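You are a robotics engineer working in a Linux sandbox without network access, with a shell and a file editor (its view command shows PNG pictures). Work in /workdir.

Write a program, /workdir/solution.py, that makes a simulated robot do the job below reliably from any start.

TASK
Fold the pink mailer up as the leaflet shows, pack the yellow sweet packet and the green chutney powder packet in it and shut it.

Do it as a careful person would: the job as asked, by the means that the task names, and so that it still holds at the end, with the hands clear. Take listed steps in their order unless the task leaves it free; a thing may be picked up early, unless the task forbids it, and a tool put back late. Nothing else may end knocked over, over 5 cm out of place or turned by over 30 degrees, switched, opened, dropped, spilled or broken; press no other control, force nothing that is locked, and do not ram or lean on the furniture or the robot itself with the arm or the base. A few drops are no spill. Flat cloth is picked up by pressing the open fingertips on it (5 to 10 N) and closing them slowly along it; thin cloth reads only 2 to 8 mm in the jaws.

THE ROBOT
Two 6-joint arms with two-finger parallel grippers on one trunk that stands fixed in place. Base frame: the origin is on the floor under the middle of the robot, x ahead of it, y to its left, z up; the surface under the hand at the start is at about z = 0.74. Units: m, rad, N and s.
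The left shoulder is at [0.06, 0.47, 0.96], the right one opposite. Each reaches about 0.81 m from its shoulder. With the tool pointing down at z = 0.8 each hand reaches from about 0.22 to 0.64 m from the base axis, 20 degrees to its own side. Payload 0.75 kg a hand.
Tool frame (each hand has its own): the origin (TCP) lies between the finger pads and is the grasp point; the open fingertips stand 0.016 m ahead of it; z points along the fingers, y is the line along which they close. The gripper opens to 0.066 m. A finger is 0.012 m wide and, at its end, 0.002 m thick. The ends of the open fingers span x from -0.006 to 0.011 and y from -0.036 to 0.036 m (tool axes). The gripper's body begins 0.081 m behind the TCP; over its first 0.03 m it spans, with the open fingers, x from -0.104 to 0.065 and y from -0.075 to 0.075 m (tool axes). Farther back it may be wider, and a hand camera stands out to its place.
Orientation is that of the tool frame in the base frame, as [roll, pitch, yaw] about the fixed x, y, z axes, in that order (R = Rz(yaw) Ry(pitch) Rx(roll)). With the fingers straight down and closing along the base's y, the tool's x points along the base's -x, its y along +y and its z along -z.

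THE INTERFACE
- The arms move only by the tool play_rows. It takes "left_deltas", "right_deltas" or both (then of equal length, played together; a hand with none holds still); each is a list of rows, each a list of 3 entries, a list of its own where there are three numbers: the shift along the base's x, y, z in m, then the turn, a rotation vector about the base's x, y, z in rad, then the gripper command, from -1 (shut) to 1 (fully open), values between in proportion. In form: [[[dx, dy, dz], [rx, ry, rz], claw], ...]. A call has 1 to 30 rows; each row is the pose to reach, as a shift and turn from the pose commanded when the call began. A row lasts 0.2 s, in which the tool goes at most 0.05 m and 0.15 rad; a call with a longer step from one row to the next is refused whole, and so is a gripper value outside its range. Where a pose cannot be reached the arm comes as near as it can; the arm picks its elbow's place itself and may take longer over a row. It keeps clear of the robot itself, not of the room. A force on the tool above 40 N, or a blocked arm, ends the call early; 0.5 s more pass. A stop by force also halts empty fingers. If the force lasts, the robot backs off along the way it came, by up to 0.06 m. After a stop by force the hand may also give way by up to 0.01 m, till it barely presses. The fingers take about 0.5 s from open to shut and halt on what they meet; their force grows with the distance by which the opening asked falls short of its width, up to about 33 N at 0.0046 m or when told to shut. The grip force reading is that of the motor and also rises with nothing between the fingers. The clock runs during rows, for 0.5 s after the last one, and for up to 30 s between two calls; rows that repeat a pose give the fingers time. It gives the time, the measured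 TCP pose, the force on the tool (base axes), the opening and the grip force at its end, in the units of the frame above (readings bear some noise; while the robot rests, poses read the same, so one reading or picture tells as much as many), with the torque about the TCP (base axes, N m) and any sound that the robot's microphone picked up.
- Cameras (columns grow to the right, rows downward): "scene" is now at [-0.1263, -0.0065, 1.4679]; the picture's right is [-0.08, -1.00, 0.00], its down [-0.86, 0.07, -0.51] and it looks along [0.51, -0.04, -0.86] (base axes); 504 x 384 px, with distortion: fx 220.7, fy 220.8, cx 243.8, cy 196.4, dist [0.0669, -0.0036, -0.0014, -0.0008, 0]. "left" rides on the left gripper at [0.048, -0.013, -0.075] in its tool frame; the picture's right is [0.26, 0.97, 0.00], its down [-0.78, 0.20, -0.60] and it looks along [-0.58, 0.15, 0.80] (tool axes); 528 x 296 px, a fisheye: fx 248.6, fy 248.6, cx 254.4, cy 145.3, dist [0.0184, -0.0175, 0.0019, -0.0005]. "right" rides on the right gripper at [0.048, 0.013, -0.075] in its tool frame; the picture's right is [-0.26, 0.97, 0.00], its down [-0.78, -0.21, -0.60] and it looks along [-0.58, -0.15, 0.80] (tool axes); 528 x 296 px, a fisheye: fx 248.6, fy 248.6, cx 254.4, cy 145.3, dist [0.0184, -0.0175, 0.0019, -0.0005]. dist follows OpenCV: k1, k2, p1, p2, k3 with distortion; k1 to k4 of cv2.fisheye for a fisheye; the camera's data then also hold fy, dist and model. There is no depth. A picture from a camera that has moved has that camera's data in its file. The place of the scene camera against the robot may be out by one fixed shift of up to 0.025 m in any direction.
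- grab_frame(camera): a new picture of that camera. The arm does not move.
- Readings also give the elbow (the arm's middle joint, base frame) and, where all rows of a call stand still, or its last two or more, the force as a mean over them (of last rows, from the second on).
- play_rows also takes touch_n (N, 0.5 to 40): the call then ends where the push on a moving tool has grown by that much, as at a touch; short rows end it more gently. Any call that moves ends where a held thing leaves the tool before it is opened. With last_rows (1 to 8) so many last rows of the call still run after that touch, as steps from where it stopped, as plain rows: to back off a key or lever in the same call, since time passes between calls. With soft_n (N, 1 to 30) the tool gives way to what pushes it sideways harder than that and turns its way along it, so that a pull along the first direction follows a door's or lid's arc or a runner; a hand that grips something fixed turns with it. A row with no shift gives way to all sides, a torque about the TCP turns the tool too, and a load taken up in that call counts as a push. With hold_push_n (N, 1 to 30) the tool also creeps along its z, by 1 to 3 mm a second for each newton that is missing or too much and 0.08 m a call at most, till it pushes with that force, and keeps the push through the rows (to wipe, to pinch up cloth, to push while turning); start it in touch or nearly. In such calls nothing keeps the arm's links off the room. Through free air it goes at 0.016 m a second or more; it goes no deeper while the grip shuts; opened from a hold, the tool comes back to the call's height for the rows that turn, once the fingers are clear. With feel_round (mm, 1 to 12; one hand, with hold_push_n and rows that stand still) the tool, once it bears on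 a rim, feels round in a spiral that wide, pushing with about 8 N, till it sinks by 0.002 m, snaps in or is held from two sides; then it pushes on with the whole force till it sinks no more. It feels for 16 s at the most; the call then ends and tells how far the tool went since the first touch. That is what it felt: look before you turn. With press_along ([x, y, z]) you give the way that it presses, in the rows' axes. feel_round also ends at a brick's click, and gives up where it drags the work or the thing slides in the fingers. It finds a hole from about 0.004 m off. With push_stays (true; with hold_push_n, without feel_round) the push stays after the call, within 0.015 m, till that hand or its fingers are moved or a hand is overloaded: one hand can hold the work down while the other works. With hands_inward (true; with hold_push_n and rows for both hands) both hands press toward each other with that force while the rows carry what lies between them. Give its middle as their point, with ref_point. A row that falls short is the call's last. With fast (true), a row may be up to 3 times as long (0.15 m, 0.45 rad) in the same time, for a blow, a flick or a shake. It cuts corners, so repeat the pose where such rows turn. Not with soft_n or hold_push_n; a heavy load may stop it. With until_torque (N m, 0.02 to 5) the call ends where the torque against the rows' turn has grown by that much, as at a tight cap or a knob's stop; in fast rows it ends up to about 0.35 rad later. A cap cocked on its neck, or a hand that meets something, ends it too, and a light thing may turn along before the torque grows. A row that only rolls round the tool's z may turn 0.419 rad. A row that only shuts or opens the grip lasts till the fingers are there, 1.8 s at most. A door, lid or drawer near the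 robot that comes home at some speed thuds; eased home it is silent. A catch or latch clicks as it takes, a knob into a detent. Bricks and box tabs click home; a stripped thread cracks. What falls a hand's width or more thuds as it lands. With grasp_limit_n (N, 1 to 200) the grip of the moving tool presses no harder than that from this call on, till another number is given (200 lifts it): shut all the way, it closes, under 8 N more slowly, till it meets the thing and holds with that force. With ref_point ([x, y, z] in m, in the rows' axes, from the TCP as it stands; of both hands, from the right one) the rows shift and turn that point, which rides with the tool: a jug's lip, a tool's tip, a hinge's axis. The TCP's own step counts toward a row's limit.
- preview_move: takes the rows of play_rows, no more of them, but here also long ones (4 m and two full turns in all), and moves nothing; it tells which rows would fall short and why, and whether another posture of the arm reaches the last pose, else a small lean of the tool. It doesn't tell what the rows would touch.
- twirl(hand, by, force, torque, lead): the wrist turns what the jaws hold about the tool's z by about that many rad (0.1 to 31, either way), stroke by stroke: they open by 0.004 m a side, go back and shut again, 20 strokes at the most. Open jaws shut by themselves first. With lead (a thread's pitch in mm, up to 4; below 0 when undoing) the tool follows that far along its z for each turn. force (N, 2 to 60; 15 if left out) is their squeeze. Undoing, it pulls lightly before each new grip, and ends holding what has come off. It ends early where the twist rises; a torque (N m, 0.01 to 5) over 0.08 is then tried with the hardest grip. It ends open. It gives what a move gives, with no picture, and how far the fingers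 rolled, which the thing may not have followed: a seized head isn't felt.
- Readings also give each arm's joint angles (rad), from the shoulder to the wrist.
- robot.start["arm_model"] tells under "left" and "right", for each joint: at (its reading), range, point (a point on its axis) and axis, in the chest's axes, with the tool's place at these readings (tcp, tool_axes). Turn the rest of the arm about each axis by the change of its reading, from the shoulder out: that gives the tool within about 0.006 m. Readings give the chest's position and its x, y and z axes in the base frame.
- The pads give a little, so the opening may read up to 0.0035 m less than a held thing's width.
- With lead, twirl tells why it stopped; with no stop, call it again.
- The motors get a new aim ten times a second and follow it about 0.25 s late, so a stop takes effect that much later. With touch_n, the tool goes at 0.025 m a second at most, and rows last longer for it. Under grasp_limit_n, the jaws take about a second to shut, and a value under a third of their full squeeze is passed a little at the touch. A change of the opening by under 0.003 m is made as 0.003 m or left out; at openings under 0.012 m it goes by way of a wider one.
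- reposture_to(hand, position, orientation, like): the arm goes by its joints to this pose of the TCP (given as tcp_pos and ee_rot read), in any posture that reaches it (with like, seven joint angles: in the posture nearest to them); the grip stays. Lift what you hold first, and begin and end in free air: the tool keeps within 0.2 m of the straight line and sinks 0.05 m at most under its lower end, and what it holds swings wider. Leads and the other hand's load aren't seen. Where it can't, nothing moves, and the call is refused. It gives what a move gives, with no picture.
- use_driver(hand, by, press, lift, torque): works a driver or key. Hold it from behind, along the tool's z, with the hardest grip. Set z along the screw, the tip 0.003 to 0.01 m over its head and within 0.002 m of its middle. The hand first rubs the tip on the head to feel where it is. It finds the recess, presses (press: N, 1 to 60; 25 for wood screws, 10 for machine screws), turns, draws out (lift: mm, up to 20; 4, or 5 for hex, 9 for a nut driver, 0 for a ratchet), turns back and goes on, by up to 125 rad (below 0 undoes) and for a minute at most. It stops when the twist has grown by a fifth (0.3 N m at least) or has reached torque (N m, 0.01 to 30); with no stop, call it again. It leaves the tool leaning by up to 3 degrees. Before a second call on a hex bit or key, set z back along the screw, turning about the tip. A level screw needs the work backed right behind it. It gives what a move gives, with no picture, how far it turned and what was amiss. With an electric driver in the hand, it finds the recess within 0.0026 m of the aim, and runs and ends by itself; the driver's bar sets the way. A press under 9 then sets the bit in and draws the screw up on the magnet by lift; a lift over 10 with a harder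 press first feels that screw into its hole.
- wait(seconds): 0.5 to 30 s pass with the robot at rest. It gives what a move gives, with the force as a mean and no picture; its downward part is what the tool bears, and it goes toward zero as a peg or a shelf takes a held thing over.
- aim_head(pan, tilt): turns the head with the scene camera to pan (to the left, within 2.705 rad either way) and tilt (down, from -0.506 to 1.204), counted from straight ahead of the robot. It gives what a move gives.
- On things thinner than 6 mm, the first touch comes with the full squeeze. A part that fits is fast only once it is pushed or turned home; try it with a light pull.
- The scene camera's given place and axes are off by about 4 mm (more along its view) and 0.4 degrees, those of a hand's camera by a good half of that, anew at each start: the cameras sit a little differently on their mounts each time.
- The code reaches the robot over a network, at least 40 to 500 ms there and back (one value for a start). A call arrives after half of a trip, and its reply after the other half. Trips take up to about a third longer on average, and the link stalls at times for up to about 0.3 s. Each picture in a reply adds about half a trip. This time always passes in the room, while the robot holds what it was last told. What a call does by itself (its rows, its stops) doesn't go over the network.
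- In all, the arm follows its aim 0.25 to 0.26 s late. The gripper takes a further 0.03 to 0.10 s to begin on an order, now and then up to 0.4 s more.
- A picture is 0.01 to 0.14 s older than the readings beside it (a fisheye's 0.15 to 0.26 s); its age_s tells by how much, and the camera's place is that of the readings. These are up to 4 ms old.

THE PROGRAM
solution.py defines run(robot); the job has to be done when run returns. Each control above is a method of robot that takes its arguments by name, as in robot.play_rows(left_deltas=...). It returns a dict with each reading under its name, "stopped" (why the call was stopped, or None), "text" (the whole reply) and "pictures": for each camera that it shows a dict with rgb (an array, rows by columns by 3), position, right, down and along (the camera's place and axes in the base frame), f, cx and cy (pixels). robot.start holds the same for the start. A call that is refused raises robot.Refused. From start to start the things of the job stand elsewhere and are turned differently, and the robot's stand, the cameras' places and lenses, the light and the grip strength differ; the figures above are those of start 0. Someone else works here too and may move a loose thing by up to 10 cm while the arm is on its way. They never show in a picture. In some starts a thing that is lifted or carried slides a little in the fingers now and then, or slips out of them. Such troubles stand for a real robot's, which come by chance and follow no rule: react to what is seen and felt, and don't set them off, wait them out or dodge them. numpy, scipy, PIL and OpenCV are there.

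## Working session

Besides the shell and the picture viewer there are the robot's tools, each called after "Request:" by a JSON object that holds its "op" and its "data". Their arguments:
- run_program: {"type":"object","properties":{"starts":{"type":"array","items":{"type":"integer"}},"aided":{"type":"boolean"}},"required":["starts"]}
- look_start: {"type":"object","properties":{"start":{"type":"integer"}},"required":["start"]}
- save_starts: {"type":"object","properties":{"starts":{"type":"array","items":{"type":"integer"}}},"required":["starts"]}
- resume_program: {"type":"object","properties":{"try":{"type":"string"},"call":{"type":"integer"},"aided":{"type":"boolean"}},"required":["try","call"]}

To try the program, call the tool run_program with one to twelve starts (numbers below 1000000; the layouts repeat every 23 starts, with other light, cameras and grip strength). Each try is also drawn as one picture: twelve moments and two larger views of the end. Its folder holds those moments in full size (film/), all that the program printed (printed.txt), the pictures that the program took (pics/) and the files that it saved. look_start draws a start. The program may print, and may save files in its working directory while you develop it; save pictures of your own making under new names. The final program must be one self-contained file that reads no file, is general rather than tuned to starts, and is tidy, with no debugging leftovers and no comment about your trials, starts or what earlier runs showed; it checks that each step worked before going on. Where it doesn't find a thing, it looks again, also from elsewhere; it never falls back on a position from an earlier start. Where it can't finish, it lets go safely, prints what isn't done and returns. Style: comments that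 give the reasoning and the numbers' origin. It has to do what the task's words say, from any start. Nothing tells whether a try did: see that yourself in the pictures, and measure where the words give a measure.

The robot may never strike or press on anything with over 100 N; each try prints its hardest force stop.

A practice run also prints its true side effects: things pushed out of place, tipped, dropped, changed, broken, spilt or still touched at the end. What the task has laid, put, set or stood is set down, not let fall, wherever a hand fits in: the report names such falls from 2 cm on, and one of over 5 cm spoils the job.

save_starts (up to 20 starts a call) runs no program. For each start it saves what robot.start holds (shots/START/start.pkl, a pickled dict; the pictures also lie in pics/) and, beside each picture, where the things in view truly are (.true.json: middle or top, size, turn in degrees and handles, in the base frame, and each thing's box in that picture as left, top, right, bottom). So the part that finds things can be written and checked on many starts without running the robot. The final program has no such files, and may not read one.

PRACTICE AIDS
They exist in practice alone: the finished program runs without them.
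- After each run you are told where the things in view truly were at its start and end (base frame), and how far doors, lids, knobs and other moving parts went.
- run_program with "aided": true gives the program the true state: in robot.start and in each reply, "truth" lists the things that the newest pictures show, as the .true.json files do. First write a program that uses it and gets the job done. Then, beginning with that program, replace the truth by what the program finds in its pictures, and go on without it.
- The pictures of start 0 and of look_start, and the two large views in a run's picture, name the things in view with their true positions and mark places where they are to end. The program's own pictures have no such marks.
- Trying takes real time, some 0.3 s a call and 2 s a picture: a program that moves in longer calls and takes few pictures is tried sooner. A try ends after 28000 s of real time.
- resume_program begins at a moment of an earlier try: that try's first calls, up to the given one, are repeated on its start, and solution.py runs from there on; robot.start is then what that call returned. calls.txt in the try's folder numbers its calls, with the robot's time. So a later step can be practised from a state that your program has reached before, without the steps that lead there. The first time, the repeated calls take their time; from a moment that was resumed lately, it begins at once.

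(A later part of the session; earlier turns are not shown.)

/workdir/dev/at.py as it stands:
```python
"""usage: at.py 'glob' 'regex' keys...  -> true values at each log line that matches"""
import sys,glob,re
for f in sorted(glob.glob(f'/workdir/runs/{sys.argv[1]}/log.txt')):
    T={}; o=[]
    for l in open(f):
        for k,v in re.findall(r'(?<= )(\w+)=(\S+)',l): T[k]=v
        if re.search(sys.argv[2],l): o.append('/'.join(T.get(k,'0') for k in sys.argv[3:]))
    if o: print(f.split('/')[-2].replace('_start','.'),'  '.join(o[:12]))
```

```bash
cd /workdir && for d in runs/071_start*; do echo $d; grep -E "roll_down:(6|7|9|11) " $d/log.txt | head -4 | cut -c1-260; done
```

```text
runs/071_start44
331 roll_down:6 L(1,98,51) e(1,4,-1) F15 g50 R(1,-97,50) e(1,-3,-2) F11 g49 row=90 rwt=67 liw=11 lwt=67 low=90 riw=13 lw=9 M=(395,-5,2)
332 roll_down:7 L(11,87,58) e(11,5,11) F24 g28 R(13,-91,55) e(13,-9,8) F21 g31 row=89 rwt=77 liw=16 lwt=74 riw=15 M=(406,-7,2)
334 roll_down:9 L(22,76,63) e(22,-1,48) F2 g43 R(23,-84,60) e(23,-7,45) F3 g40 rwt=73 liw=19 lwt=70 riw=18 M=(409,-8,3)
351 roll_down:6 L(0,97,52) e(0,3,-1) F13 g49 R(-1,-95,50) e(-1,-1,-2) F9 g50 row=90 rwt=67 liw=13 lwt=68 low=90 riw=13 M=(405,3,1)
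runs/071_start45
307 roll_down:6 L(0,95,51) e(0,1,-1) F7 g50 R(-1,-94,51) e(-1,0,-1) F8 g50 rwt=65 row=90 riw=14 low=90 lwt=52 liw=35 lw=12 M=(390,5,-0)
308 roll_down:7 L(4,85,49) e(4,3,2) F8 g27 R(6,-86,49) e(6,-3,2) F9 g30 rwt=99 riw=20 lfe=90 low=87 lwt=85 liw=45 lbe=90 M=(395,5,1)
310 roll_down:9 L(2,80,17) e(2,3,2) F3 g33 R(3,-81,17) e(3,-4,2) F4 g32 riw=60 rfe=90 lfe=90 low=89 lwt=98 liw=63 bw=87 M=(394,5,1)
312 roll_down:11 L(6,85,18) e(2,-2,4) F8 g9 R(6,-86,18) e(2,1,4) F9 g9 rwt=71 riw=109 low=90 lwt=71 liw=109 lbe=90 M=(397,5,1)
runs/071_start46
329 roll_down:6 L(0,94,51) e(0,1,-1) F10 g48 R(0,-96,50) e(0,-2,-2) F9 g50 riw=8 rwt=76 row=90 low=90 lwt=54 liw=40 lw=10
330 roll_down:7 L(4,86,49) e(4,3,2) F9 g30 R(4,-84,50) e(4,-2,2) F9 g30 riw=15 rwt=99 rfe=92 low=83 lwt=72 liw=51 lfe=90
332 roll_down:9 L(2,81,16) e(2,4,1) F4 g32 R(4,-79,16) e(4,-2,1) F3 g32 riw=60 rbe=90 rfe=90 low=89 lwt=98 liw=63 lfe=90
334 roll_down:11 L(5,86,17) e(1,-1,3) F6 g9 R(6,-86,17) e(2,1,3) F7 g9 riw=108 rwt=72 low=90 lwt=71 liw=109 bw=87 M=(395,4,1)
runs/071_start48
329 roll_down:6 L(-1,93,52) e(-1,-1,-0) F7 g48 R(0,-95,52) e(0,-1,-0) F7 g49 row=90 rwt=60 riw=15 low=90 lwt=51 liw=42 lw=10 M=(389,1,1)
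330 roll_down:7 L(3,86,47) e(3,4,-1) F6 g30 R(5,-84,50) e(5,-2,2) F9 g27 rwt=99 riw=23 rfe=91 low=87 lwt=85 liw=47 M=(392,2,1)
332 roll_down:9 L(2,81,16) e(2,3,1) F5 g32 R(4,-79,17) e(4,-2,2) F4 g32 riw=60 low=89 lwt=98 liw=63
334 roll_down:11 L(5,86,17) e(1,-1,3) F11 g8 R(7,-85,18) e(3,2,4) F9 g9 rwt=71 riw=109 low=90 bw=87 lwt=72 liw=109 M=(394,2,1)
runs/071_start51
322 roll_down:6 L(1,94,51) e(1,0,-1) F7 g48 R(-2,-95,50) e(-2,-2,-2) F8 g49 row=90 rwt=70 rbe=90 riw=7 low=90 lwt=52 liw=41 lw=11
323 roll_down:7 L(6,85,49) e(6,2,2) F8 g29 R(5,-85,51) e(5,-3,3) F9 g27 rwt=99 riw=14 low=84 lwt=71 liw=55 lbe=91 M=(391,0,2)
325 roll_down:9 L(4,80,15) e(4,3,0) F5 g33 R(2,-81,16) e(2,-3,1) F4 g32 riw=60 rfe=91 low=89 lwt=98 liw=63 lfe=90
327 roll_down:11 L(6,86,16) e(2,-2,2) F6 g8 R(4,-86,17) e(0,1,3) F6 g9 rwt=71 riw=109 bw=87 low=90 lwt=71 liw=109 M=(393,1,2)
runs/071_start52
319 roll_down:6 L(0,92,52) e(0,-1,-1) F6 g48 R(-1,-96,50) e(-1,-3,-2) F9 g48 liw=39 lwt=52 low=90 row=90 rwt=72 riw=13 M=(392,3,1)
320 roll_down:7 L(4,85,48) e(4,3,1) F6 g30 R(4,-85,49) e(4,-3,2) F9 g28 liw=47 lwt=83 low=87 lfe=91 lbe=90 rwt=99 riw=21 rfe=92 M=(394,3,2)
322 roll_down:9 L(2,80,16) e(2,3,1) F3 g32 R(3,-80,16) e(3,-3,1) F4 g32 liw=63 lwt=98 low=89 lfe=90 riw=60 rfe=90
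324 roll_down:11 L(6,86,18) e(2,-2,4) F5 g9 R(7,-87,18) e(3,1,4) F8 g9 liw=108 lwt=72 low=90 rwt=71 bw=87 riw=109 M=(398,4,2)
runs/071_start53
329 roll_down:6 L(0,93,51) e(0,-1,-1) F6 g50 R(-2,-96,50) e(-2,-3,-2) F10 g50 low=88 lwt=52 liw=45 rbe=90 rwt=72 row=90 lw=11 M=(389,-6,2)
330 roll_down:7 L(4,85,50) e(4,3,2) F8 g27 R(4,-85,51) e(4,-2,4) F9 g30 low=84 lwt=71 liw=56 rwt=100 riw=12 M=(391,-7,2)
332 roll_down:9 L(3,81,16) e(3,4,1) F4 g32 R(3,-79,16) e(3,-2,1) F3 g33 low=89 lwt=98 liw=63 rwt=99 riw=60 rfe=90
334 roll_down:11 L(6,86,18) e(2,-1,4) F4 g9 R(5,-86,18) e(1,2,4) F7 g9 low=90 lwt=71 liw=109 rwt=71 riw=109 bw=87 M=(393,-7,2)
runs/071_start55
308 roll_down:6 L(1,94,51) e(1,0,-1) F8 g48 R(0,-97,50) e(0,-3,-2) F10 g48 lwt=53 lbe=90 liw=39 low=90 lw=11 rbe=90 row=90 rwt=75 riw=13 M=(389,8,0)
309 roll_down:7 L(3,85,46) e(3,2,-1) F6 g27 R(4,-85,51) e(4,-3,4) F11 g28 lwt=90 lbe=89 liw=46 low=88 rwt=99 riw=21 M=(390,9,1)
311 roll_down:9 L(2,81,15) e(2,4,-0) F3 g32 R(3,-79,18) e(3,-2,3) F6 g32 lwt=98 liw=63 low=89 lfe=90 riw=60 rfe=90
313 roll_down:11 L(5,87,17) e(1,-1,3) F7 g8 R(5,-86,19) e(1,2,5) F8 g9 lwt=71 lbe=90 liw=109 low=90 rwt=72 bw=87 riw=109 M=(392,9,1)
runs/071_start56
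316 roll_down:6 L(-1,93,53) e(-1,0,0) F6 g50 R(0,-94,51) e(0,0,-1) F8 g48 row=90 rwt=65 riw=16 rbe=90 low=90 lwt=47 liw=33 lw=10 M=(393,56,1)
317 roll_down:7 L(3,86,47) e(3,3,-1) F7 g30 R(4,-83,48) e(4,-1,1) F7 g29 rwt=99 riw=23 low=87 lwt=86 liw=46 M=(395,56,0)
319 roll_down:9 L(3,80,14) e(3,3,-1) F3 g32 R(4,-80,17) e(4,-3,2) F4 g32 rfe=91 fw=91 riw=60 lfe=90 low=89 lwt=98 liw=63
321 roll_down:11 L(6,86,15) e(2,-2,1) F5 g9 R(5,-83,19) e(1,4,5) F6 g14 row=89 rwt=73 riw=100 bw=87 low=90 lwt=72 lbe=90 liw=108 M=(397,56,0)
runs/071_start62
340 roll_down:6 L(0,94,52) e(0,0,-1) F7 g48 R(0,-96,50) e(0,-2,-2) F10 g48 lwt=51 liw=41 low=90 row=90 rwt=74 riw=5 rbe=90
341 roll_down:7 L(4,85,49) e(4,3,2) F8 g27 R(5,-85,51) e(5,-3,3) F12 g30 lwt=72 liw=56 rfe=92 low=85 rwt=99 riw=12 lbe=91 M=(393,2,1)
343 roll_down:9 L(3,81,15) e(3,4,-0) F3 g32 R(3,-79,17) e(3,-2,2) F5 g32 lwt=98 liw=63 rfe=90 low=89 rwt=99 riw=60
345 roll_down:11 L(5,87,16) e(1,-1,2) F5 g9 R(7,-86,18) e(3,2,4) F6 g9 lwt=71 liw=109 low=90 rwt=72 riw=108 bw=87 M=(396,2,1)
```

```bash
cd /workdir && python3 dev/at.py 'runs/071_start*' 'roll_down:5 ' bw fw lbe rbe lfe rfe lwt liw rwt riw l lw rw; ls runs/071_start44 runs/071_start44/film
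```

```text
runs/071_start44:
calls.txt
ck.pkl
film
film.png
log.txt
pics
printed.txt
solution.py
views.pkl

runs/071_start44/film:
00_0s.png
01_62s.png
02_119s.png
03_202s.png
04_309s.png
05_388s.png
06_464s.png
07_583s.png
08_696s.png
09_778s.png
10_827s.png
11_906s.png
```

```bash
cd /workdir && cat dev/at.py; cat src/c_net.py; ls runs/071_start44/pics | tail -30
```

```text
"""usage: at.py 'glob' 'regex' keys...  -> true values at each log line that matches"""
import sys,glob,re
for f in sorted(glob.glob(f'/workdir/runs/{sys.argv[1]}/log.txt')):
    T={}; o=[]
    for l in open(f):
        for k,v in re.findall(r'(?<= )(\w+)=(\S+)',l): T[k]=v
        if re.search(sys.argv[2],l): o.append('/'.join(T.get(k,'0') for k in sys.argv[3:]))
    if o: print(f.split('/')[-2].replace('_start','.'),'  '.join(o[:12]))
# ------------------------------------------------------------------------------------ the mailer

# The blank, measured in rectified pictures of it. Creases lie in the middle of the card's thickness.
CARD = 2.6
WALL_U, LID_U, FLAP_U = 56.5, 119.7, 229  # creases of the front and back walls, the lid, the flap
EAR_V, WING_V = 87.4, 79.5
SIDE_V, TOP_V, INNER_V, EDGE_V = 90.8, 153.8, 160.6, 220.3  # a side's three creases and its free edge

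Panel = namedtuple("Panel", "parent outward crease corners")


def make_net():
    """Each panel with its parent, the way from its crease to its free edge, and that crease's distance."""
    net = {
        "bottom": Panel(None, None, 0, rectangle(-WALL_U, WALL_U, -SIDE_V, SIDE_V)),
        "front wall": Panel("bottom", -U, WALL_U, rectangle(-118.5, -WALL_U, -EAR_V, EAR_V)),
        "back wall": Panel("bottom", U, WALL_U, rectangle(WALL_U, LID_U, -EAR_V, EAR_V)),
        "lid": Panel("back wall", U, LID_U, rectangle(LID_U, FLAP_U, -WING_V, WING_V)),
        "flap": Panel("lid", U, FLAP_U, [(FLAP_U, -75), (267, -74.5), (279, -69), (285.5, -57),
                                         (285.5, 57), (279, 69), (267, 74.5), (FLAP_U, 75)]),
    }
    ear = np.array([(59.5, EAR_V), (117.5, EAR_V), (116.5, 112), (102, 138), (61, 138)])
    wing = [(121.5, WING_V), (127, 98), (138, 111), (151, 122), (167, 131), (185, 133.5), (203, 132.5),
            (222, WING_V)]
    inner_wall = [(-53.5, INNER_V), (53.5, INNER_V), (51.5, EDGE_V), (-51.5, EDGE_V)]
    for s in SIDES:
        for name, parent, crease, corners in (
                ("front ear", "front wall", EAR_V, ear * [-1, 1]),
                ("back ear", "back wall", EAR_V, ear),
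                ("outer wall", "bottom", SIDE_V, rectangle(-58, 58, SIDE_V, TOP_V)),
                ("wall top", sided(s, "outer wall"), TOP_V, rectangle(-56, 56, TOP_V, INNER_V)),
                ("inner wall", sided(s, "wall top"), INNER_V, inner_wall),
                ("wing", "lid", WING_V, wing)):
            net[sided(s, name)] = Panel(parent, s * V, crease, np.multiply(corners, [1, s]))
    return net


def sided(s, name):
    return f"{HAND[s]} {name}"


NET = make_net()
CREASES = list(NET)[1:]
RIMS = {name: rim(part.corners, 7) + CARD / 2 * UP for name, part in NET.items()}


def bend(name, angle):
    """What folding a panel up by an angle does to its points."""
    part = NET[name]
    crease = part.crease * part.outward + CARD / 2 * UP
    R = turn(np.array([part.outward[1], -part.outward[0], 0]), angle)
    return Pose(R, crease - R @ crease)


def panel(name, *angles):
    """The map from the flat blank to a folded panel, for the angles of the creases from the bottom out to it."""
    return panel(NET[name].parent, *angles[:-1]) @ bend(name, angles[-1]) if angles else Pose()


def card_faces(place, angles):
    """All panels as (rim, half the thickness as a vector), in the world frame."""
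    poses = {"bottom": on_table(place)}
    for name in CREASES:
        poses[name] = poses[NET[name].parent] @ bend(name, angles.get(name, 0))
    return [(pose(RIMS[name]), CARD / 2 * pose.R[:, 2]) for name, pose in poses.items()]


Packet = namedtuple("Packet", "colour length width height")
PACKETS = (Packet("yellow", 95, 52, 22), Packet("green", 85, 48, 18))


383_left.json
383_left.png
384_right.json
384_right.png
385_scene.json
385_scene.png
398_scene.json
398_scene.png
403_left.json
403_left.png
404_right.json
404_right.png
405_scene.json
405_scene.png
418_scene.json
418_scene.png
423_left.json
423_left.png
424_right.json
424_right.png
425_scene.json
425_scene.png
438_scene.json
438_scene.png
443_left.json
443_left.png
444_right.json
444_right.png
445_scene.json
445_scene.png
```

View /workdir/runs/071_start44/film/09_778s.png

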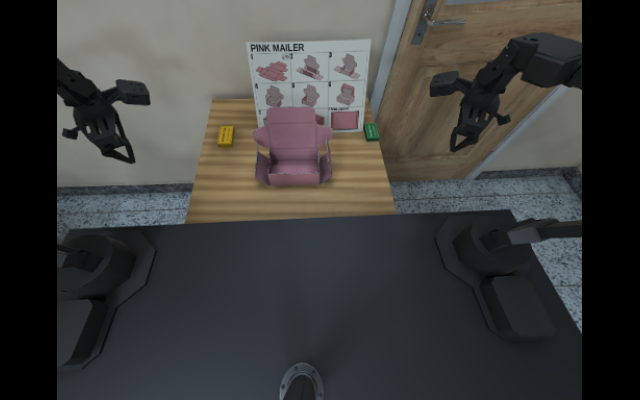

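```bash
cd /workdir && python3 dev/at.py '07[01]_start*' 'roll_down:7 ' bw fw lbe rbe lfe rfe lwt liw rwt riw l lw rw; echo; python3 dev/at.py '06*_start*' 'roll_(down|sides):[0-9]+ L\(-?[0-9]+,8[0-9],(4[5-9]|5[0-9])\) .* g(2[6-9]|3[01]) R' bw fw lwt liw rwt riw; grep -n "LOOK" runs/071_start44/log.txt | tail -12 | cut -c1-200; cat src/z_dev.py | head -80
```

```text
071.44 88/92/91/90/90/92/74/16/77/15/0/9/1  88/92/91/90/90/92/74/18/79/14/0/9/1  88/92/91/90/90/92/79/13/78/14/0/9/1  88/92/91/90/90/92/77/15/80/13/0/9/1  88/92/91/90/90/92/81/12/80/13/0/9/1
071.45 88/91/90/90/90/92/85/45/99/20/-1/12/0
071.46 88/91/90/91/90/92/72/51/99/15/0/10/0
071.48 88/91/90/90/91/91/85/47/99/23/0/10/0
071.51 88/90/91/90/92/93/71/55/99/14/0/11/0
071.52 88/91/90/90/91/92/83/47/99/21/0/9/0
071.53 88/91/91/90/91/92/71/56/100/12/0/11/2
071.55 88/91/89/90/91/92/90/46/99/21/0/11/0
071.56 88/92/90/90/91/93/86/46/99/23/0/10/0
071.62 88/90/91/90/91/92/72/56/99/12/0/11/0

061.9 88/90/99/2/99/20
066.47 88/92/81/53/99/25
066.49 88/92/69/57/98/21
066.50 88/91/83/48/99/18
066.52 88/92/88/42/99/20
066.54 87/90/79/47/98/15
066.58 88/90/68/65/99/18  89/90/81/98/83/96  90/90/80/99/86/93  90/90/81/99/87/92  90/89/80/99/88/92
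066.59 88/91/99/20/99/24
066.61 88/91/81/47/99/14
066.63 88/91/86/46/98/19
066.64 88/90/99/17/99/14
068.58 88/90/68/61/99/18
197:259 LOOK (390.8,-2.4,2.0) err(0.4,1.6,0.2) bw74 l0 f1 lw9 rw1 lbe92 rbe90 fw92 rfe89 lfe95/90 mis 2/22551 1/23392 389/6071 1.4s 
202:263 LOOK (390.9,-4.7,2.1) err(-1.5,0.3,0.3) bw76 l-1 f3/0 lw10 rw-1 lbe96/91 rbe91 fw92 rfe94 lfe96/90 mis 311/4829 0.1s 
215:279 LOOK (392.6,-3.9,2.1) err(0.2,1.1,0.3) bw75 l-0 f1 lw9 rw0 lbe94 rbe91 fw92 rfe94 lfe95/90 row51 rwt11 riw6 mis 13/24795 130/16984 374/5876 1.6s 
220:283 LOOK (391.9,-3.8,2.1) err(-0.6,1.2,0.3) bw75 l0 f2 lw9 rw1 lbe93 rbe91 fw92 rfe94 lfe96/90 row50 rwt14 riw4 mis 30/4604 0.1s 
233:299 LOOK (393.8,-3.5,2.0) err(0.4,1.5,0.2) bw75 l-0 f1 lw9 rw0 lbe90 rbe93/90 fw92 rfe94 lfe96/90 row50 rwt14 riw3/7 low51 lwt11/8 liw4/9 mis 46/18724 127/19476 380/5633 1.6s 
243:311 LOOK (395.6,-4.6,2.1) err(0.1,1.4,0.4) bw77 l-0 f1 lw9 rw0 lbe93 rbe93/90 fw91 rfe94 lfe96/90 row52 rwt44/40 riw8 low52 lwt45/40 liw6/10 mis 9/19049 9/20138 380/5002 1.7s 
248:315 LOOK (394.2,-4.6,2.0) err(-1.3,1.4,0.3) bw76 l1 f2 lw11 rw0 lbe93 rbe94/90 fw91 rfe94 lfe96/90 row53 rwt52/40 riw-3/10 low54 lwt51/40 liw-4/10 mis 317/3388 0.2s 
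258:328 LOOK (394.5,-3.1,2.1) err(1.0,0.9,0.3) bw87 l2 f0 lw9 rw2 lbe104/91 rbe98/90 fw91 rfe94 lfe96/90 row52 rwt50/40 riw-2/10 low51 lwt51/40 liw-3/10 mis 6/17401 11/18049 421/4526 1.5s 
274:348 LOOK (405.0,4.3,1.0) err(0.5,1.3,0.4) bw87 l1 f1 lw10 rw2 lbe107/91 rbe102/90 fw91 rfe94 lfe96/90 row51 rwt52/44 riw-4/10 low52 lwt51/42 liw-2/10 mis 15/18894 16/17909 400/4520 1.5s 
290:368 LOOK (412.6,14.6,-1.0) err(0.2,1.6,0.1) bw88 l0 f1 lw9 rw2 lbe110/91 rbe98/90 fw91 rfe94 lfe96/90 row49 rwt52/45 riw-5/10 low50 lwt49/42 liw4/10 mis 9/19426 71/17248 405/4551 1.3s 
306:388 LOOK (427.1,24.3,-4.5) err(0.7,1.3,0.0) bw88 l0 f1 lw9 rw2 lbe110/91 rbe97/90 fw88/92 rfe94 lfe96/90 row49 rwt54/45 riw-3/10 low50 lwt48/44 liw8 mis 106/19466 44/16867 400/4503 1.5s 
322:408 LOOK (443.8,34.6,-9.8) err(0.4,1.6,0.0) bw87 l1 f1 lw9 rw2 lbe112/91 rbe100/90 fw86/92 rfe94 lfe96/90 row51 rwt49/45 riw5/10 low51 lwt49/44 liw5/10 mis 11/19890 33/16479 10/4496 0.3s 
# ======== DEV HOOKS
import sys, pickle, time, traceback
LOGF=open('log.txt','w'); JOB=[None]; GAUGE=[None]; CK={}; WAS={}
ab=lambda n:''.join(w[0] for w in n.split())
def log(*a): print(*a,file=LOGF,flush=True)
def fm(x,n=0): return '('+','.join(f'{v:.{n}f}' for v in x).replace('-0,','0,').replace('-0)','0)')+')'
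def where():
    f=sys._getframe(2); out=[]
    while f and len(out)<2:
        if f.f_code.co_name not in('move','fly','run','wrapped','attempt','roll','steer') and not f.f_code.co_name.startswith('d_'): out.append(f'{f.f_code.co_name}:{f.f_lineno-f.f_code.co_firstlineno}')
        f=f.f_back
    return out[0]
class Spy:
    def __init__(s,robot,n=0): s.robot=robot; s.n=n; s.T={}; s.live={}; s.start=robot.start; s.Refused=robot.Refused; s.take(robot.start)
    def take(s,r):
        if r.get('truth'): s.live={t['name'].replace('pink mailer ','').replace('lid wing','wing').replace('tuck ',''):t for t in r['truth']}; s.T.update(s.live)
        if 'left_tcp_pos' in r: s.r=r
        odd=[l for l in r['text'].split('\n') if not l.startswith(('t:','left_','right_','chest','head','left joints','right joints','stops so'))]
        if odd and 'left_tcp_pos' in r and s.n: log('  >>',' | '.join(odd)[:300])
        return r
    def __getattr__(s,name):
        def call(**k): r=getattr(s.robot,name)(**k); s.n+=1; return s.take(r)
        return call
    def angles(s): return {k:t['now'] for k,t in s.T.items() if 'now' in t}
    def rawplace(s):
        m=s.T['pink mailer']; yaw=(m['yaw']+270)%360-180
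        ax=[angle_of(*t['axis'][:2]) for k,t in s.live.items() if 'axis' in t and ab(k) in('low','row','fw','bw')]
        if ax: yaw+=np.mean([(a-yaw+45)%90-45 for a in ax])
        return np.r_[np.array(m['centre'][:2])*1000,yaw]
    def mapped(s,p):
        P=(GAUGE[0] or Pose())@on_table(p); return np.r_[P.p[:2],angle_of(*P.R[:2,0])]
    def place(s): return s.mapped(s.rawplace())
    def packet(s,c):
        t=[t for k,t in s.T.items() if k.startswith(c)][0]; return s.mapped([*np.array(t['centre'][:2])*1000,t['yaw']]),t['centre'][2]*1000-740,t.get('tilt')
def truth_text(job):
    r=job.robot
    if not r.T: return ''
    now={ab(k):round(a) for k,a in r.angles().items()}|{'M':fm(r.place())}
    for c in('yellow','green'):
        try: p,z,tl=r.packet(c); now[c[0].upper()]=fm([*p,z,tl or 0])
        except IndexError: pass
    if r.T['pink mailer'].get('tilt'): now['tilt']=r.T['pink mailer']['tilt']
    o=' '.join(f'{k}={a}' for k,a in now.items() if a!=WAS.get(k,0)); WAS.update(now); return o
def state(job,sides):
    o=''
    for s in sides:
        a=job.arms[s]; e=job.frame.R.T@(a.pose(a.read)([0,0,16])-a.pose(a.aim)([0,0,16])); f=job.robot.r[HAND[s]+'_force']
        o+=f' {HAND[s][0].upper()}{fm(job.fingertip(s))} e{fm(e)} F{norm(np.array(f)):.0f} g{a.width:.0f}'
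    return o
def hook(cls,name):
    def deco(f):
        old=getattr(cls,name)
        def wrapped(self,*a,**k): return f(old,self,*a,**k)
        setattr(cls,name,wrapped)
    return deco
@hook(Hands,'play')
def d_play(old,job,rows,**k):
    try: return old(job,rows,**k)
    finally: log(f'{job.robot.n} {where()}{state(job,[s for s in SIDES if s in rows or job.arms[s].force.any()])}',truth_text(job))
@hook(Hands,'wait')
def d_wait(old,job,t):
    old(job,t); o=truth_text(job)
    if t>1 or o: log(f'{job.robot.n} wait {t}',o)
SHOT=[]
@hook(Eyes,'view')
def d_view(old,eyes,s=0):
    v=old(eyes,s); r=eyes.robot; job=JOB[0]
    SHOT.append(dict(n=r.n,s=s,at=where(),pic={**v.picture,'rgb':cv2.imencode('.png',v.picture['rgb'])[1]},pose=(v.pose.R,v.pose.p),place=job.place,angles=dict(job.angles),step=CK.get('step'),
        q={k:a.read for k,a in job.arms.items()},true=r.T and (r.place(),r.angles(),list(r.live)),raw=r.T and r.rawplace(),packets=r.T and {c:r.packet(c) for c in('yellow','green')}))
    with open('views.pkl','ab') as f: pickle.dump(SHOT.pop(),f)
    return v
@hook(Job,'look')
def d_look(old,job,*a,**k):
    t0=time.process_time(); views=old(job,*a,**k); r=job.robot; F=card_faces(job.place,job.angles); A=r.angles()
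    log(f'{r.n} LOOK {fm(job.place,1)}',*(['err'+fm(job.place-r.place(),1)] if r.T else []),' '.join(f'{ab(n)}{v:.0f}'+(f'/{A[n]:.0f}' if n in A and abs(A[n]-v)>3 else '') for n,v in job.angles.items()),
        'mis',*['%d/%d'%v.misfit(F) for v in views],f'{time.process_time()-t0:.1f}s',truth_text(job)); return views
@hook(Eyes,'calibrate')
def d_cal(old,eyes,place):
    t0=time.process_time(); p=old(eyes,place); r=eyes.robot; res=[]
    for seen in eyes.sightings:
```

```bash
cd /workdir && for d in runs/071_start* runs/066_start*; do echo -n "$d: "; grep -E "fold_ears:2[0-9] " $d/log.txt | grep -oE "fold_ears:2[0-9]|R\([^)]*\) e\([^)]*\) F[0-9]+|fw=[0-9]+" | tr '\n' ' ' | cut -c1-260; echo; done
```

```text
runs/071_start44: fold_ears:26 R(-34,-61,110) e(1,-1,-0) F4 fold_ears:22 R(-84,-71,51) e(0,-1,0) F3 fold_ears:23 R(-59,-73,57) e(3,-3,1) F8 fw=92 fold_ears:24 R(-82,-150,53) e(1,0,0) F4 fold_ears:26 

runs/071_start45: fold_ears:26 R(-34,-57,112) e(1,3,2) F5 fold_ears:22 R(-83,-71,50) e(1,-1,0) F4 fold_ears:23 R(-61,-71,56) e(1,-1,-0) F6 fw=92 fold_ears:24 R(-82,-150,53) e(0,0,0) F3 fw=91 fold_ears:26 

runs/071_start46: fold_ears:26 R(-35,-59,110) e(0,1,0) F4 fold_ears:22 R(-84,-71,50) e(-1,-1,-0) F3 fold_ears:23 R(-60,-71,57) e(2,-1,0) F5 fw=92 fold_ears:24 R(-81,-150,54) e(1,0,2) F3 fw=91 fold_ears:26 

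runs/071_start48: fold_ears:26 R(-33,-58,112) e(2,2,2) F5 fold_ears:22 R(-83,-70,50) e(1,0,0) F3 fold_ears:23 R(-59,-71,57) e(3,-1,1) F6 fw=92 fold_ears:24 R(-83,-148,51) e(-1,2,-2) F3 fw=91 fold_ears:26 

runs/071_start51: fold_ears:26 R(-34,-59,111) e(1,1,1) F5 fold_ears:22 R(-85,-72,49) e(-1,-2,-1) F3 fold_ears:23 R(-59,-72,56) e(3,-2,-0) F4 fw=92 fold_ears:24 R(-81,-149,52) e(1,1,-1) F3 fw=90 fold_ears:26 

runs/071_start52: fold_ears:26 R(-34,-60,113) e(1,0,3) F5 fold_ears:22 R(-83,-71,50) e(0,-1,0) F4 fold_ears:23 R(-60,-73,56) e(2,-3,0) F6 fw=92 fold_ears:24 R(-82,-148,52) e(0,2,-0) F5 fw=91 fold_ears:26 

runs/071_start53: fold_ears:26 R(-35,-60,112) e(0,0,2) F4 fold_ears:22 R(-86,-71,50) e(-3,-1,0) F3 fold_ears:23 R(-60,-74,57) e(2,-4,1) F6 fw=92 fold_ears:24 R(-81,-149,54) e(1,1,1) F3 fw=91 fold_ears:26 

runs/071_start55: fold_ears:26 R(-33,-58,112) e(2,2,2) F4 fold_ears:22 R(-86,-71,50) e(-2,-1,-1) F3 fold_ears:23 R(-61,-72,56) e(1,-2,-0) F8 fw=92 fold_ears:24 R(-81,-150,54) e(1,0,1) F4 fw=91 fold_ears:26 

runs/071_start56: fold_ears:26 R(-35,-57,110) e(0,3,-0) F5 fold_ears:22 R(-84,-69,49) e(-1,1,-1) F4 fold_ears:23 R(-58,-71,57) e(4,-1,0) F3 fw=92 fold_ears:24 R(-82,-152,52) e(0,-2,-1) F3 fold_ears:26 

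runs/071_start62: fold_ears:26 R(-35,-58,112) e(0,2,2) F4 fold_ears:22 R(-85,-70,52) e(-1,0,2) F3 fold_ears:23 R(-60,-70,57) e(2,0,1) F5 fw=92 fold_ears:24 R(-83,-149,54) e(-1,1,1) F3 fw=90 fold_ears:26 

runs/066_start47: fold_ears:26 R(-35,-60,112) e(0,0,2) F5 fold_ears:22 R(-85,-72,49) e(-2,-2,-1) F3 fold_ears:23 R(-60,-72,56) e(2,-2,-1) F4 fw=92 fold_ears:24 R(-81,-149,52) e(1,1,-0) F4 fold_ears:26 

runs/066_start49: fold_ears:26 R(-34,-60,110) e(1,0,0) F4 fold_ears:22 R(-86,-69,50) e(-2,1,-1) F3 fold_ears:23 R(-60,-71,56) e(2,-1,-1) F6 fw=92 fold_ears:24 R(-82,-149,52) e(1,1,-0) F4 fold_ears:26 

runs/066_start50: fold_ears:26 R(-35,-58,111) e(0,2,1) F3 fold_ears:22 R(-86,-70,50) e(-3,0,-0) F4 fold_ears:23 R(-59,-72,57) e(3,-2,0) F4 fw=91 fold_ears:24 R(-80,-150,53) e(2,0,0) F4 fold_ears:26 

runs/066_start52: fold_ears:26 R(-34,-60,112) e(1,0,2) F5 fold_ears:22 R(-85,-71,50) e(-2,-1,-0) F3 fold_ears:23 R(-60,-73,56) e(2,-3,0) F6 fw=92 fold_ears:24 R(-81,-150,53) e(1,0,0) F3 fold_ears:26 

runs/066_start53: 
runs/066_start54: fold_ears:26 R(-33,-59,111) e(2,1,1) F4 fold_ears:22 R(-85,-70,48) e(-2,0,-2) F3 fold_ears:23 R(-59,-73,56) e(3,-3,-1) F4 fw=92 fold_ears:24 R(-80,-150,53) e(2,0,0) F3 fw=90 fold_ears:26 

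runs/066_start58: fold_ears:26 R(-33,-59,111) e(2,1,1) F5 fold_ears:22 R(-84,-70,49) e(0,0,-1) F3 fold_ears:23 R(-58,-72,56) e(4,-2,-0) F5 fw=92 fold_ears:24 R(-80,-150,51) e(2,0,-2) F3 fw=90 fold_ears:26 

runs/066_start59: fold_ears:26 R(-36,-57,110) e(-1,3,0) F4 fold_ears:22 R(-85,-70,49) e(-1,0,-1) F2 fold_ears:23 R(-61,-71,57) e(1,-1,0) F7 fw=92 fold_ears:24 R(-82,-149,51) e(0,1,-2) F3 fw=91 fold_ears:26 

runs/066_start61: fold_ears:26 R(-33,-59,110) e(2,1,0) F5 fold_ears:22 R(-86,-70,50) e(-2,0,-0) F3 fold_ears:23 R(-58,-71,56) e(4,-1,0) F3 fw=92 fold_ears:24 R(-82,-149,52) e(0,1,-1) F4 fw=91 fold_ears:26 

runs/066_start62: fold_ears:26 R(-32,-59,111) e(3,1,1) F4 fold_ears:26 R(-33,-58,112) e(2,2,2) F4 

runs/066_start63: fold_ears:26 R(-34,-59,112) e(1,1,2) F4 fold_ears:22 R(-85,-70,50) e(-1,0,0) F2 fold_ears:23 R(-57,-70,58) e(5,0,1) F3 fw=91 fold_ears:24 R(-81,-149,53) e(1,1,0) F3 fold_ears:26 

runs/066_start64: fold_ears:26 R(-33,-57,112) e(2,3,2) F4 fold_ears:22 R(-84,-70,50) e(0,0,-0) F4 fold_ears:23 R(-56,-71,57) e(6,-1,1) F4 fw=92 fold_ears:24 R(-79,-148,53) e(3,2,0) F4 fw=90 fold_ears:26 
```

```bash
cd /workdir && cat src/f_job.py src/j_lid.py src/k_run.py
```

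```text
# ------------------------------------------------------------------------------------ shared moves

# The mailer is folded with its middle this far ahead: nearer, the hands would meet the robot's
# platform at the front wall; farther, they would not get behind the back wall.
WORK_X = 390
HOLD = 20  # N: the holding fingertip's push; with less the blank spins round it


def polar(outward, radius, angle):
    """A vector that is raised from a level direction by an angle."""
    return radius * (cos(angle) * outward + sin(angle) * UP)


def touch(face, u, v, R, push=0, off=0):
    """A goal for the shut fingertips (12 by 4 mm) against the outside of a folded panel, or `off` it."""
    inward = face.R[:, 2]
    return tip(face([u, v, -off - abs(inward @ R) @ [6, 2, 0]]), R, force=push * inward)


def lookout(s):
    """Where a hand waits between steps: clear of the card in any state, its camera on the mailer."""
    return tip([-10, s * 215, 150], lean(s, 35, 5, 90), OPEN)


class Job(Hands):
    """The hands, together with what is known of the table, the mailer and the packets."""

    def __init__(self, robot):
        super().__init__(robot)
        self.place = None  # of the mailer
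        self.angles = {}  # of the creases that have left the table
        self.packets, self.seen_at, self.parking = {}, {}, {}  # by the hand that looks after each packet
        self.work_y = self.leaflet_x = None
        self.boxed = False  # whether all four walls are finished

    def set_place(self, place):
        self.place, self.frame = np.array(place, float), on_table(place)

    def refine(self, views):
        """Fit the mailer's place and creases to some views."""
        names = list(self.angles)

        def model(x):
            return card_faces(x[:3], dict(zip(names, x[3:])))

        guess = np.r_[self.place, list(self.angles.values())]
        x, _ = fit(views, model, guess, [15, 15, 5] + [8] * len(names), (25, 18, 12, 8, 5, 3, 3))
        self.set_place(x[:3])
        self.angles = dict(zip(names, x[3:]))

    def recheck_creases(self, views):
        """Try each crease at all angles, in case it is not even near the one expected."""
        def cost(change):
            faces = card_faces(self.place, self.angles | change)
            return sum(view.misfit(faces)[0] for view in views)

        for _ in range(4):
            # The smallest panel, an ear, accounts for 350 px or more; noise for 50 at most.
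            enough = cost({}) - 150
            changes = [{name: angle} for name in CREASES for angle in range(-30 if "ear" in name else 0, 91, 15)]
            best = min(changes, key=cost) if enough > 0 else {}
            if cost(best) > enough:
                return
            self.angles.update(best)
            self.refine(views)

    def trace_ear(self, view, s, end):
        """Measure an ear by its upper edge: in front of other card, its outline does not show."""
        name, wall = sided(s, f"{end} ear"), self.angle(f"{end} wall")
        edge = RIMS[name][(abs(RIMS[name][:, :2]) > [102, 95]).all(axis=1)]

        def clarity(angles):
            return sample(view.cut_edges, view.project(self.frame(panel(name, *angles)(edge))), 1).mean()

        best = max(product((wall - 2, wall, wall + 2), range(-36, 121, 2)), key=clarity)
        if clarity(best) > 0.04:  # an edge gives 0.05 or more, shadows and creases 0.03 at most
            self.angles[name] = best[1]

    def look(self, *sides):
        """Measure the mailer with the head's camera and those of some hands; both only look when they are idle."""
        views, idle = [self.eyes.view(s) for s in (*sides, 0)], len(sides) == 2
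        head, expected_place, expected_angles = views[-1], self.place, self.angles

        def explain(place):
            self.place, self.angles = place, expected_angles
            self.refine(views)
            if idle:
                self.recheck_creases(views)
            faces = card_faces(self.place, self.angles)
            return sum(np.subtract(*view.misfit(faces)) for view in views)

        cost, place = explain(expected_place), self.place
        if head.share_astray(card_faces(place, self.angles)) > 0.05:
            # Either a panel is not as expected, or somebody has moved the whole mailer.
            moved = explain(head.search_card(expected_angles)) < cost and norm(self.place - place) > 8
            if not (moved and idle):
                explain(expected_place)  # a busy hand may hide too much to trust the search
                require(not moved, "the mailer has been moved")
        return views

    def inspect(self, expected):
        """Take both hands to their lookouts and measure the mailer, given the angles that a step should leave."""
        self.angles.update(expected)
        self.fly({s: [lookout(s)] for s in SIDES})
        if self.adrift:
            self.anchor()
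        self.wait(0.5)  # the fisheyes' pictures lag
        views = self.look(*SIDES)
        for s, view in zip(SIDES, views):
            require(view.share_astray(card_faces(self.place, self.angles)) < 0.06, "the mailer's shape is unclear")
            for end in ("front", "back"):
                if self.angle(f"{end} wall") > 60 and self.angle("outer wall", s) < 15:
                    self.trace_ear(view, s, end)
        for view, (s, packet) in product(views, self.packets.items()):
            place, shown = view.find_packet(packet)
            if shown > 0.85 and norm((place - self.seen_at[s])[:2]) > 30:  # more than these distant views err
                self.seen_at[s] = place

    def angle(self, name, s=0):
        return self.angles.get(sided(s, name) if s else name, 0)

    def step_aside(self):
        """Take the arms out of the head's view of the table."""
        goals = {s: tip([300, s * 400, 250], lean(s, 0, 0, 60), OPEN) for s in SIDES}
        self.fly({s: [goal._replace(pose=self.frame.inverse() @ goal.pose)] for s, goal in goals.items()})

    def locate(self, packet, first_view):
        """A packet's place, from the first view that shows most of it, or else from the best one."""
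        def views():
            yield first_view
            self.step_aside()
            self.wait(0.5)
            yield from (self.eyes.view(s) for s in (0, *SIDES))
            self.fly({s: [lookout(s)] for s in SIDES})
            self.wait(0.5)
            yield from (self.eyes.view(s) for s in (0, *SIDES))

        best = None, 0
        for view in views():
            best = max(best, view.find_packet(packet), key=lambda sighting: sighting[1])
            if best[1] > 0.7:
                break
        require(best[1], f"the {packet.colour} packet is nowhere to be seen")
        return best[0]

    def find_again(self):
        """After a setback anything may lie elsewhere."""
        self.step_aside()
        view = self.eyes.view()
        if view.share_astray(card_faces(self.place, {})[:1]) > 0.1:  # the bottom alone: the creases are in doubt
            self.set_place(view.search_card(self.angles))
        for s, packet in self.packets.items():
            self.seen_at[s] = self.locate(packet, view)
        self.inspect({})

    def withdraw(self):
        """Let go and take both hands back to their lookouts, wherever a step has left them."""
        for s, arm in self.arms.items():
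            if norm(self.here(s).pose.p - lookout(s).pose.p) > 30:
                gap = min(OPEN, arm.width + 8)
                back = -70 * self.here(s).pose.R[:, 2]
                up = max(0, 130 - (self.fingertip(s) + back)[2]) * UP
                self.move({s: [self.here(s, shift, gap=gap)._replace(rows=3) for shift in (ZERO, back, back + up)]},
                          step=15, grasp_limit_n=200)
                self.fly({s: [lookout(s)]})

    def hold(self, s, u, v, R, push=HOLD):
        """Pin the card to the table with the shut fingertips, and see how far that has shifted it."""
        self.move({s: [tip([u, v, 14], R)]}, rest=0)
        self.move({s: [tip([u, v, 2], R), tip([u, v, 2], R, force=-push * UP)]}, step=5)
        self.look()

    def lift_off(self, s, height):
        """The path on which a hand stops pushing and rises."""
        return [self.here(s), self.here(s, height * UP)]

    def scoop(self, s, u, crease, length, top, push):
        """Bend up a flat panel that points to side s, so that a finger fits under it afterwards.

        A fingertip is too blunt to get under flat card. It pushes on the cut edge, toward the crease,
        and lifts it by friction. The other hand holds the blank and pushes the opposite way.
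        """
        R, outward, hinge = lean(s, 15), s * V, np.array([u, s * crease, 0])
        edge = hinge + length * outward
        self.move({s: [tip(edge + 5 * outward + 14 * UP, R, OPEN, s)]}, rest=0)
        for depth in (3, 6):
            self.move({s: [tip(edge + 5 * outward - depth * UP, R, OPEN, s)]}, step=4)
            landed = self.fingertip(s, s) - edge
            if landed[2] > 1 - depth:
                break
        # The arm sticks while its tip is on the table, so the jaw's own motor brings the tip to the edge.
        gap = min(OPEN, OPEN - 2 * (landed @ outward + 1.5) / cos(15))
        self.move({s: [tip(edge - 1.5 * outward + (landed[2] - 1.5) * UP, R, gap, s, -push * outward, rows=4)],
                   -s: [self.here(-s, force=push * outward - HOLD * UP)]}, rest=2)
        angles = np.linspace(5, top, int(top / 7) + 1)
        self.move({s: [tip(hinge + polar(outward, length - 1.5, a), R, gap, s,
                           polar(outward, -push, a) + polar(outward, 2, a + 90), rows=2) for a in angles],
                   -s: [self.here(-s, force=push * cos(a) * outward - HOLD * UP) for a in angles]}, step=4, rest=4)
        self.move({s: [tip(hinge + polar(outward, length + 3, top - 8), R, gap, s, rows=3)],
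                   -s: [self.here(-s, force=-HOLD * UP)]})


# ------------------------------------------------------------------------------------ the lid

def require_pinched(job, what):
    """Card reads 2 mm in the jaws."""
    require(min(arm.width for arm in job.arms.values()) > 0.9, f"the jaws have missed {what}")


def bend_flap(job):
    """Pinch the flap of the upright lid from both sides and roll it forward.

    It is not overbent: its spring against the front wall is what will keep the lid shut.
    """
    def pinching(s, angle, gap, v=59, press=0, rows=1):
        point = panel("flap", 90, 0, angle)([FLAP_U + 35, s * v, CARD / 2])
        return tip(point, turn(V, -angle) @ lean(s, 90, 0, -90), gap, force=-press * UP, rows=rows)

    keep_in_reach(job)
    start = job.angle("flap")
    job.fly({s: [tip([20, s * 170, 170], lean(s, 50, 0, -20), 40), pinching(s, start, 40, 150)] for s in SIDES})
    job.move({s: [pinching(s, start, 40)] for s in SIDES}, step=15)
    job.move({s: [pinching(s, start, 0, rows=2)] for s in SIDES}, rest=3)
    require_pinched(job, "the flap")
    job.move({s: [pinching(s, angle, 0, press=3) for angle in np.linspace(start, 103, 8)] for s in SIDES}, step=8)
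    job.wait(8)
    job.move({s: [pinching(s, 90, 0, press=3), pinching(s, 75, 0, press=3), pinching(s, 62, 0),
                  pinching(s, 62, 24, rows=2), pinching(s, 62, 24, 150)] for s in SIDES}, step=15)
    job.inspect({"flap": 55})
    require(job.angle("flap") > 35, "the flap has not stayed bent")


# How each hand pinches its wing: tilt, distance from the lid's hinge and from the wing's crease.
# The two differ so that the grippers pass each other when the wings are folded in.
WING_PINCH = {1: (28, 73, 42), -1: (29, 45, 33)}


def on_wing(s, angle, gap, lid=0, off=0, press=0, rows=1):
    tilt, along, radius = WING_PINCH[s]
    R = turn(V, -lid) @ turn(UP, s * angle) @ lean(s, tilt, 0, 90)
    point = panel(sided(s, "wing"), 90, lid, angle)([LID_U + along, s * (WING_V + radius), CARD / 2])
    return tip(point - off * R[:, 2], R, gap, force=-press * UP, rows=rows)


def enter_wings(job):
    """Pinch both wings, fold them in and, still holding them, tip the lid till they are between the side walls."""
    start, tipped = {s: job.angle("wing", s) for s in SIDES}, job.angle("lid")
    gap = 40 if max(start.values()) < 70 else 16  # a wing that is already in stands close to the side wall
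    job.fly({s: [tip([20, s * 200, 170], lean(s, 50), gap), on_wing(s, start[s], gap, tipped, 65)] for s in SIDES})
    job.move({s: [on_wing(s, start[s], gap, tipped)] for s in SIDES}, step=15)
    job.move({s: [on_wing(s, start[s], 0, tipped, rows=2)] for s in SIDES}, rest=3)
    require_pinched(job, "a wing")
    job.set_place([WORK_X + 2, job.work_y, 0])  # the pinch also pulls the box back into place
    job.move({s: [on_wing(s, angle, 0) for angle in np.linspace(start[s], 93, 8)] for s in SIDES}, step=8)
    job.angles.update({"left wing": 54, "right wing": 54})  # where they would spring back to
    job.move({s: [on_wing(s, 93, 0, lid) for lid in (8, 16, 24, 33, 40)] for s in SIDES}, step=8)


def tuck_flap(job):
    """Change from the wings to lid and flap, one hand at a time, steer the flap behind the front wall and press."""
    s = -1  # the hand that is deeper in the box lets go first
    flap_tool, lid_tool = lean(s, 16, -24, 90), lean(-s, 48, 15, 90)

    def on_flap(lid, flap, push=0, radius=38, off=0):
        return touch(panel("flap", 90, lid, flap), FLAP_U + radius, 0, flap_tool, push, off)

    def on_lid(lid, push=0, brace=0, off=0):
        """Open jaws astride the hinge: one tip presses the lid, the other keeps the box from sliding back."""
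        heel, slope = np.array([WALL_U + 3, 0, 55]), polar(U, 1, 90 + lid)
        hinge = panel("lid", 90, lid)([LID_U, 0, -4.5]) - heel
        span = hinge + slope * (np.sqrt(OPEN**2 - hinge @ hinge + (hinge @ slope)**2) - hinge @ slope)
        R = turn(V, angle_of(-span[0], span[2])) @ lean(-s, 58, 0, 90)
        return tip(heel - off * R[:, 2], R, OPEN, -s, -brace * U - push * sin(lid) * UP)

    def steer(*stages):
        flap = [on_flap(*stage) for stage in stages]
        job.move({s: flap, -s: [on_lid(stage[0], 2.6, goal.force[0]) for stage, goal in zip(stages, flap)]}, step=5)

    job.move({s: [on_wing(s, 89, 0, 40), on_wing(s, 89, 12, 40, rows=3)],
              -s: [on_wing(-s, 89, 0, 40), on_wing(-s, 89, 0, 41, press=1.5)]}, rest=2)
    job.move({s: [on_wing(s, 88, 12, 40, 60), on_wing(s, 60, 12, 25, 85)]}, step=15, rest=0)
    job.fly({s: [tip([-30, s * 150, 180], lean(s, 25, -15, 60)), on_flap(39, 56, off=30)]})
    job.move({s: [on_flap(39, 56, off=8), on_flap(39, 60, 1)]}, step=10)
    job.move({-s: [on_wing(-s, 89, 10, 41, rows=3)]}, rest=2)
    job.move({-s: [on_wing(-s, 88, 10, 41, 40), on_wing(-s, 55, 12, 30, 70)]}, step=15, rest=0)
    job.fly({-s: [tip([-20, -s * 150, 160], lean(-s, 25, -10, 20)), tip([30, -s * 130, 140], lid_tool, OPEN)]})
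    job.angles.update({"lid": 39, "flap": 60, "left wing": 88, "right wing": 88})
    job.look(-s)
    job.fly({-s: [on_lid(39, off=40)]})
    job.move({-s: [on_lid(39, off=1)]}, step=8)
    steer((41, 60, 1), (45, 70, 1.4), (50, 85, 2))
    steer((52, 100, 2.3), (53, 113, 2.5))
    job.settle(*SIDES)
    steer((58, 113, 2.4), (63, 113, 2.4))
    steer((68, 109, 2))
    job.move({s: [on_flap(69, 97, 0, 36, 4), tip([-85, s * 30, 100], flap_tool)],
              -s: [on_lid(70, 3), on_lid(74, 3.5)]}, step=8)
    job.move({-s: [on_lid(80, 4.5), on_lid(86, 5), on_lid(91, 7)]}, step=5)
    job.wait(12)
    job.move({-s: [on_lid(90), on_lid(90, off=50), tip([20, -s * 170, 140], lid_tool, OPEN)]}, rest=0)
    job.inspect({"lid": 90, "flap": 90})


def shut_lid(job):
    if job.angle("lid") < 42:
        enter_wings(job)
        tuck_flap(job)
    # With its flap outside the front wall, the lid would rest at 70 degrees and the flap at 46.
    require(job.angle("lid") > 81 and job.angle("flap") > 70, "the lid stands ajar")


# ------------------------------------------------------------------------------------ the job

TRIES = 5
STEPS = (
    ("find the things", survey),
    ("make room", clear_way),
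    ("square the blank up", square_up),
    ("lift the lid", lift_lid, 1),
    ("move the blank into reach", move_up),
    ("fold the front wall", fold_front_wall, -1),
    ("fold the back wall", fold_back_wall, 1),
    ("fold the left ears", fold_ears, 1),
    ("fold the right ears", fold_ears, -1),
    ("raise the right side", raise_side, -1),
    ("raise the left side", raise_side, 1),
    ("crease the sides", crease_sides),
    ("roll the sides in", roll_sides),
    ("pack the left packet", pack, 1),
    ("pack the right packet", pack, -1),
    ("bend the flap", bend_flap),
    ("shut the lid", shut_lid),
)


def get_clear(job):
    """Let go of everything gently and take the hands out of the way."""
    job.relax()
    if job.place is not None:
        job.set_place(job.place)
        for s, arm in job.arms.items():
            if arm.gap < 1 and arm.width > 30 and s in job.packets:
                put_down(job, s)
        job.withdraw()


def attempt(job, name, step, arguments):
    """Do a step; after a setback, get clear, look at everything anew and try again. Tells whether it is done."""
    for tries in range(TRIES + 1):
        try:
            if tries:
                get_clear(job)
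            if tries == TRIES:
                break
            if tries and step is not survey:
                job.find_again()
            if step is not survey and not job.boxed:
                clear_way(job)
            step(job, *arguments)
            return True
        except (Setback, job.robot.Refused) as trouble:
            print(f"Trying to {name}: {trouble}.")
    return False


def run(robot):
    job = Job(robot)
    for k, (name, step, *arguments) in enumerate(STEPS):
        if not attempt(job, name, step, arguments):
            print("Not done: " + ", ".join(left[0] for left in STEPS[k:]) + ".")
            return
    print("The mailer is folded, packed and shut.")
```

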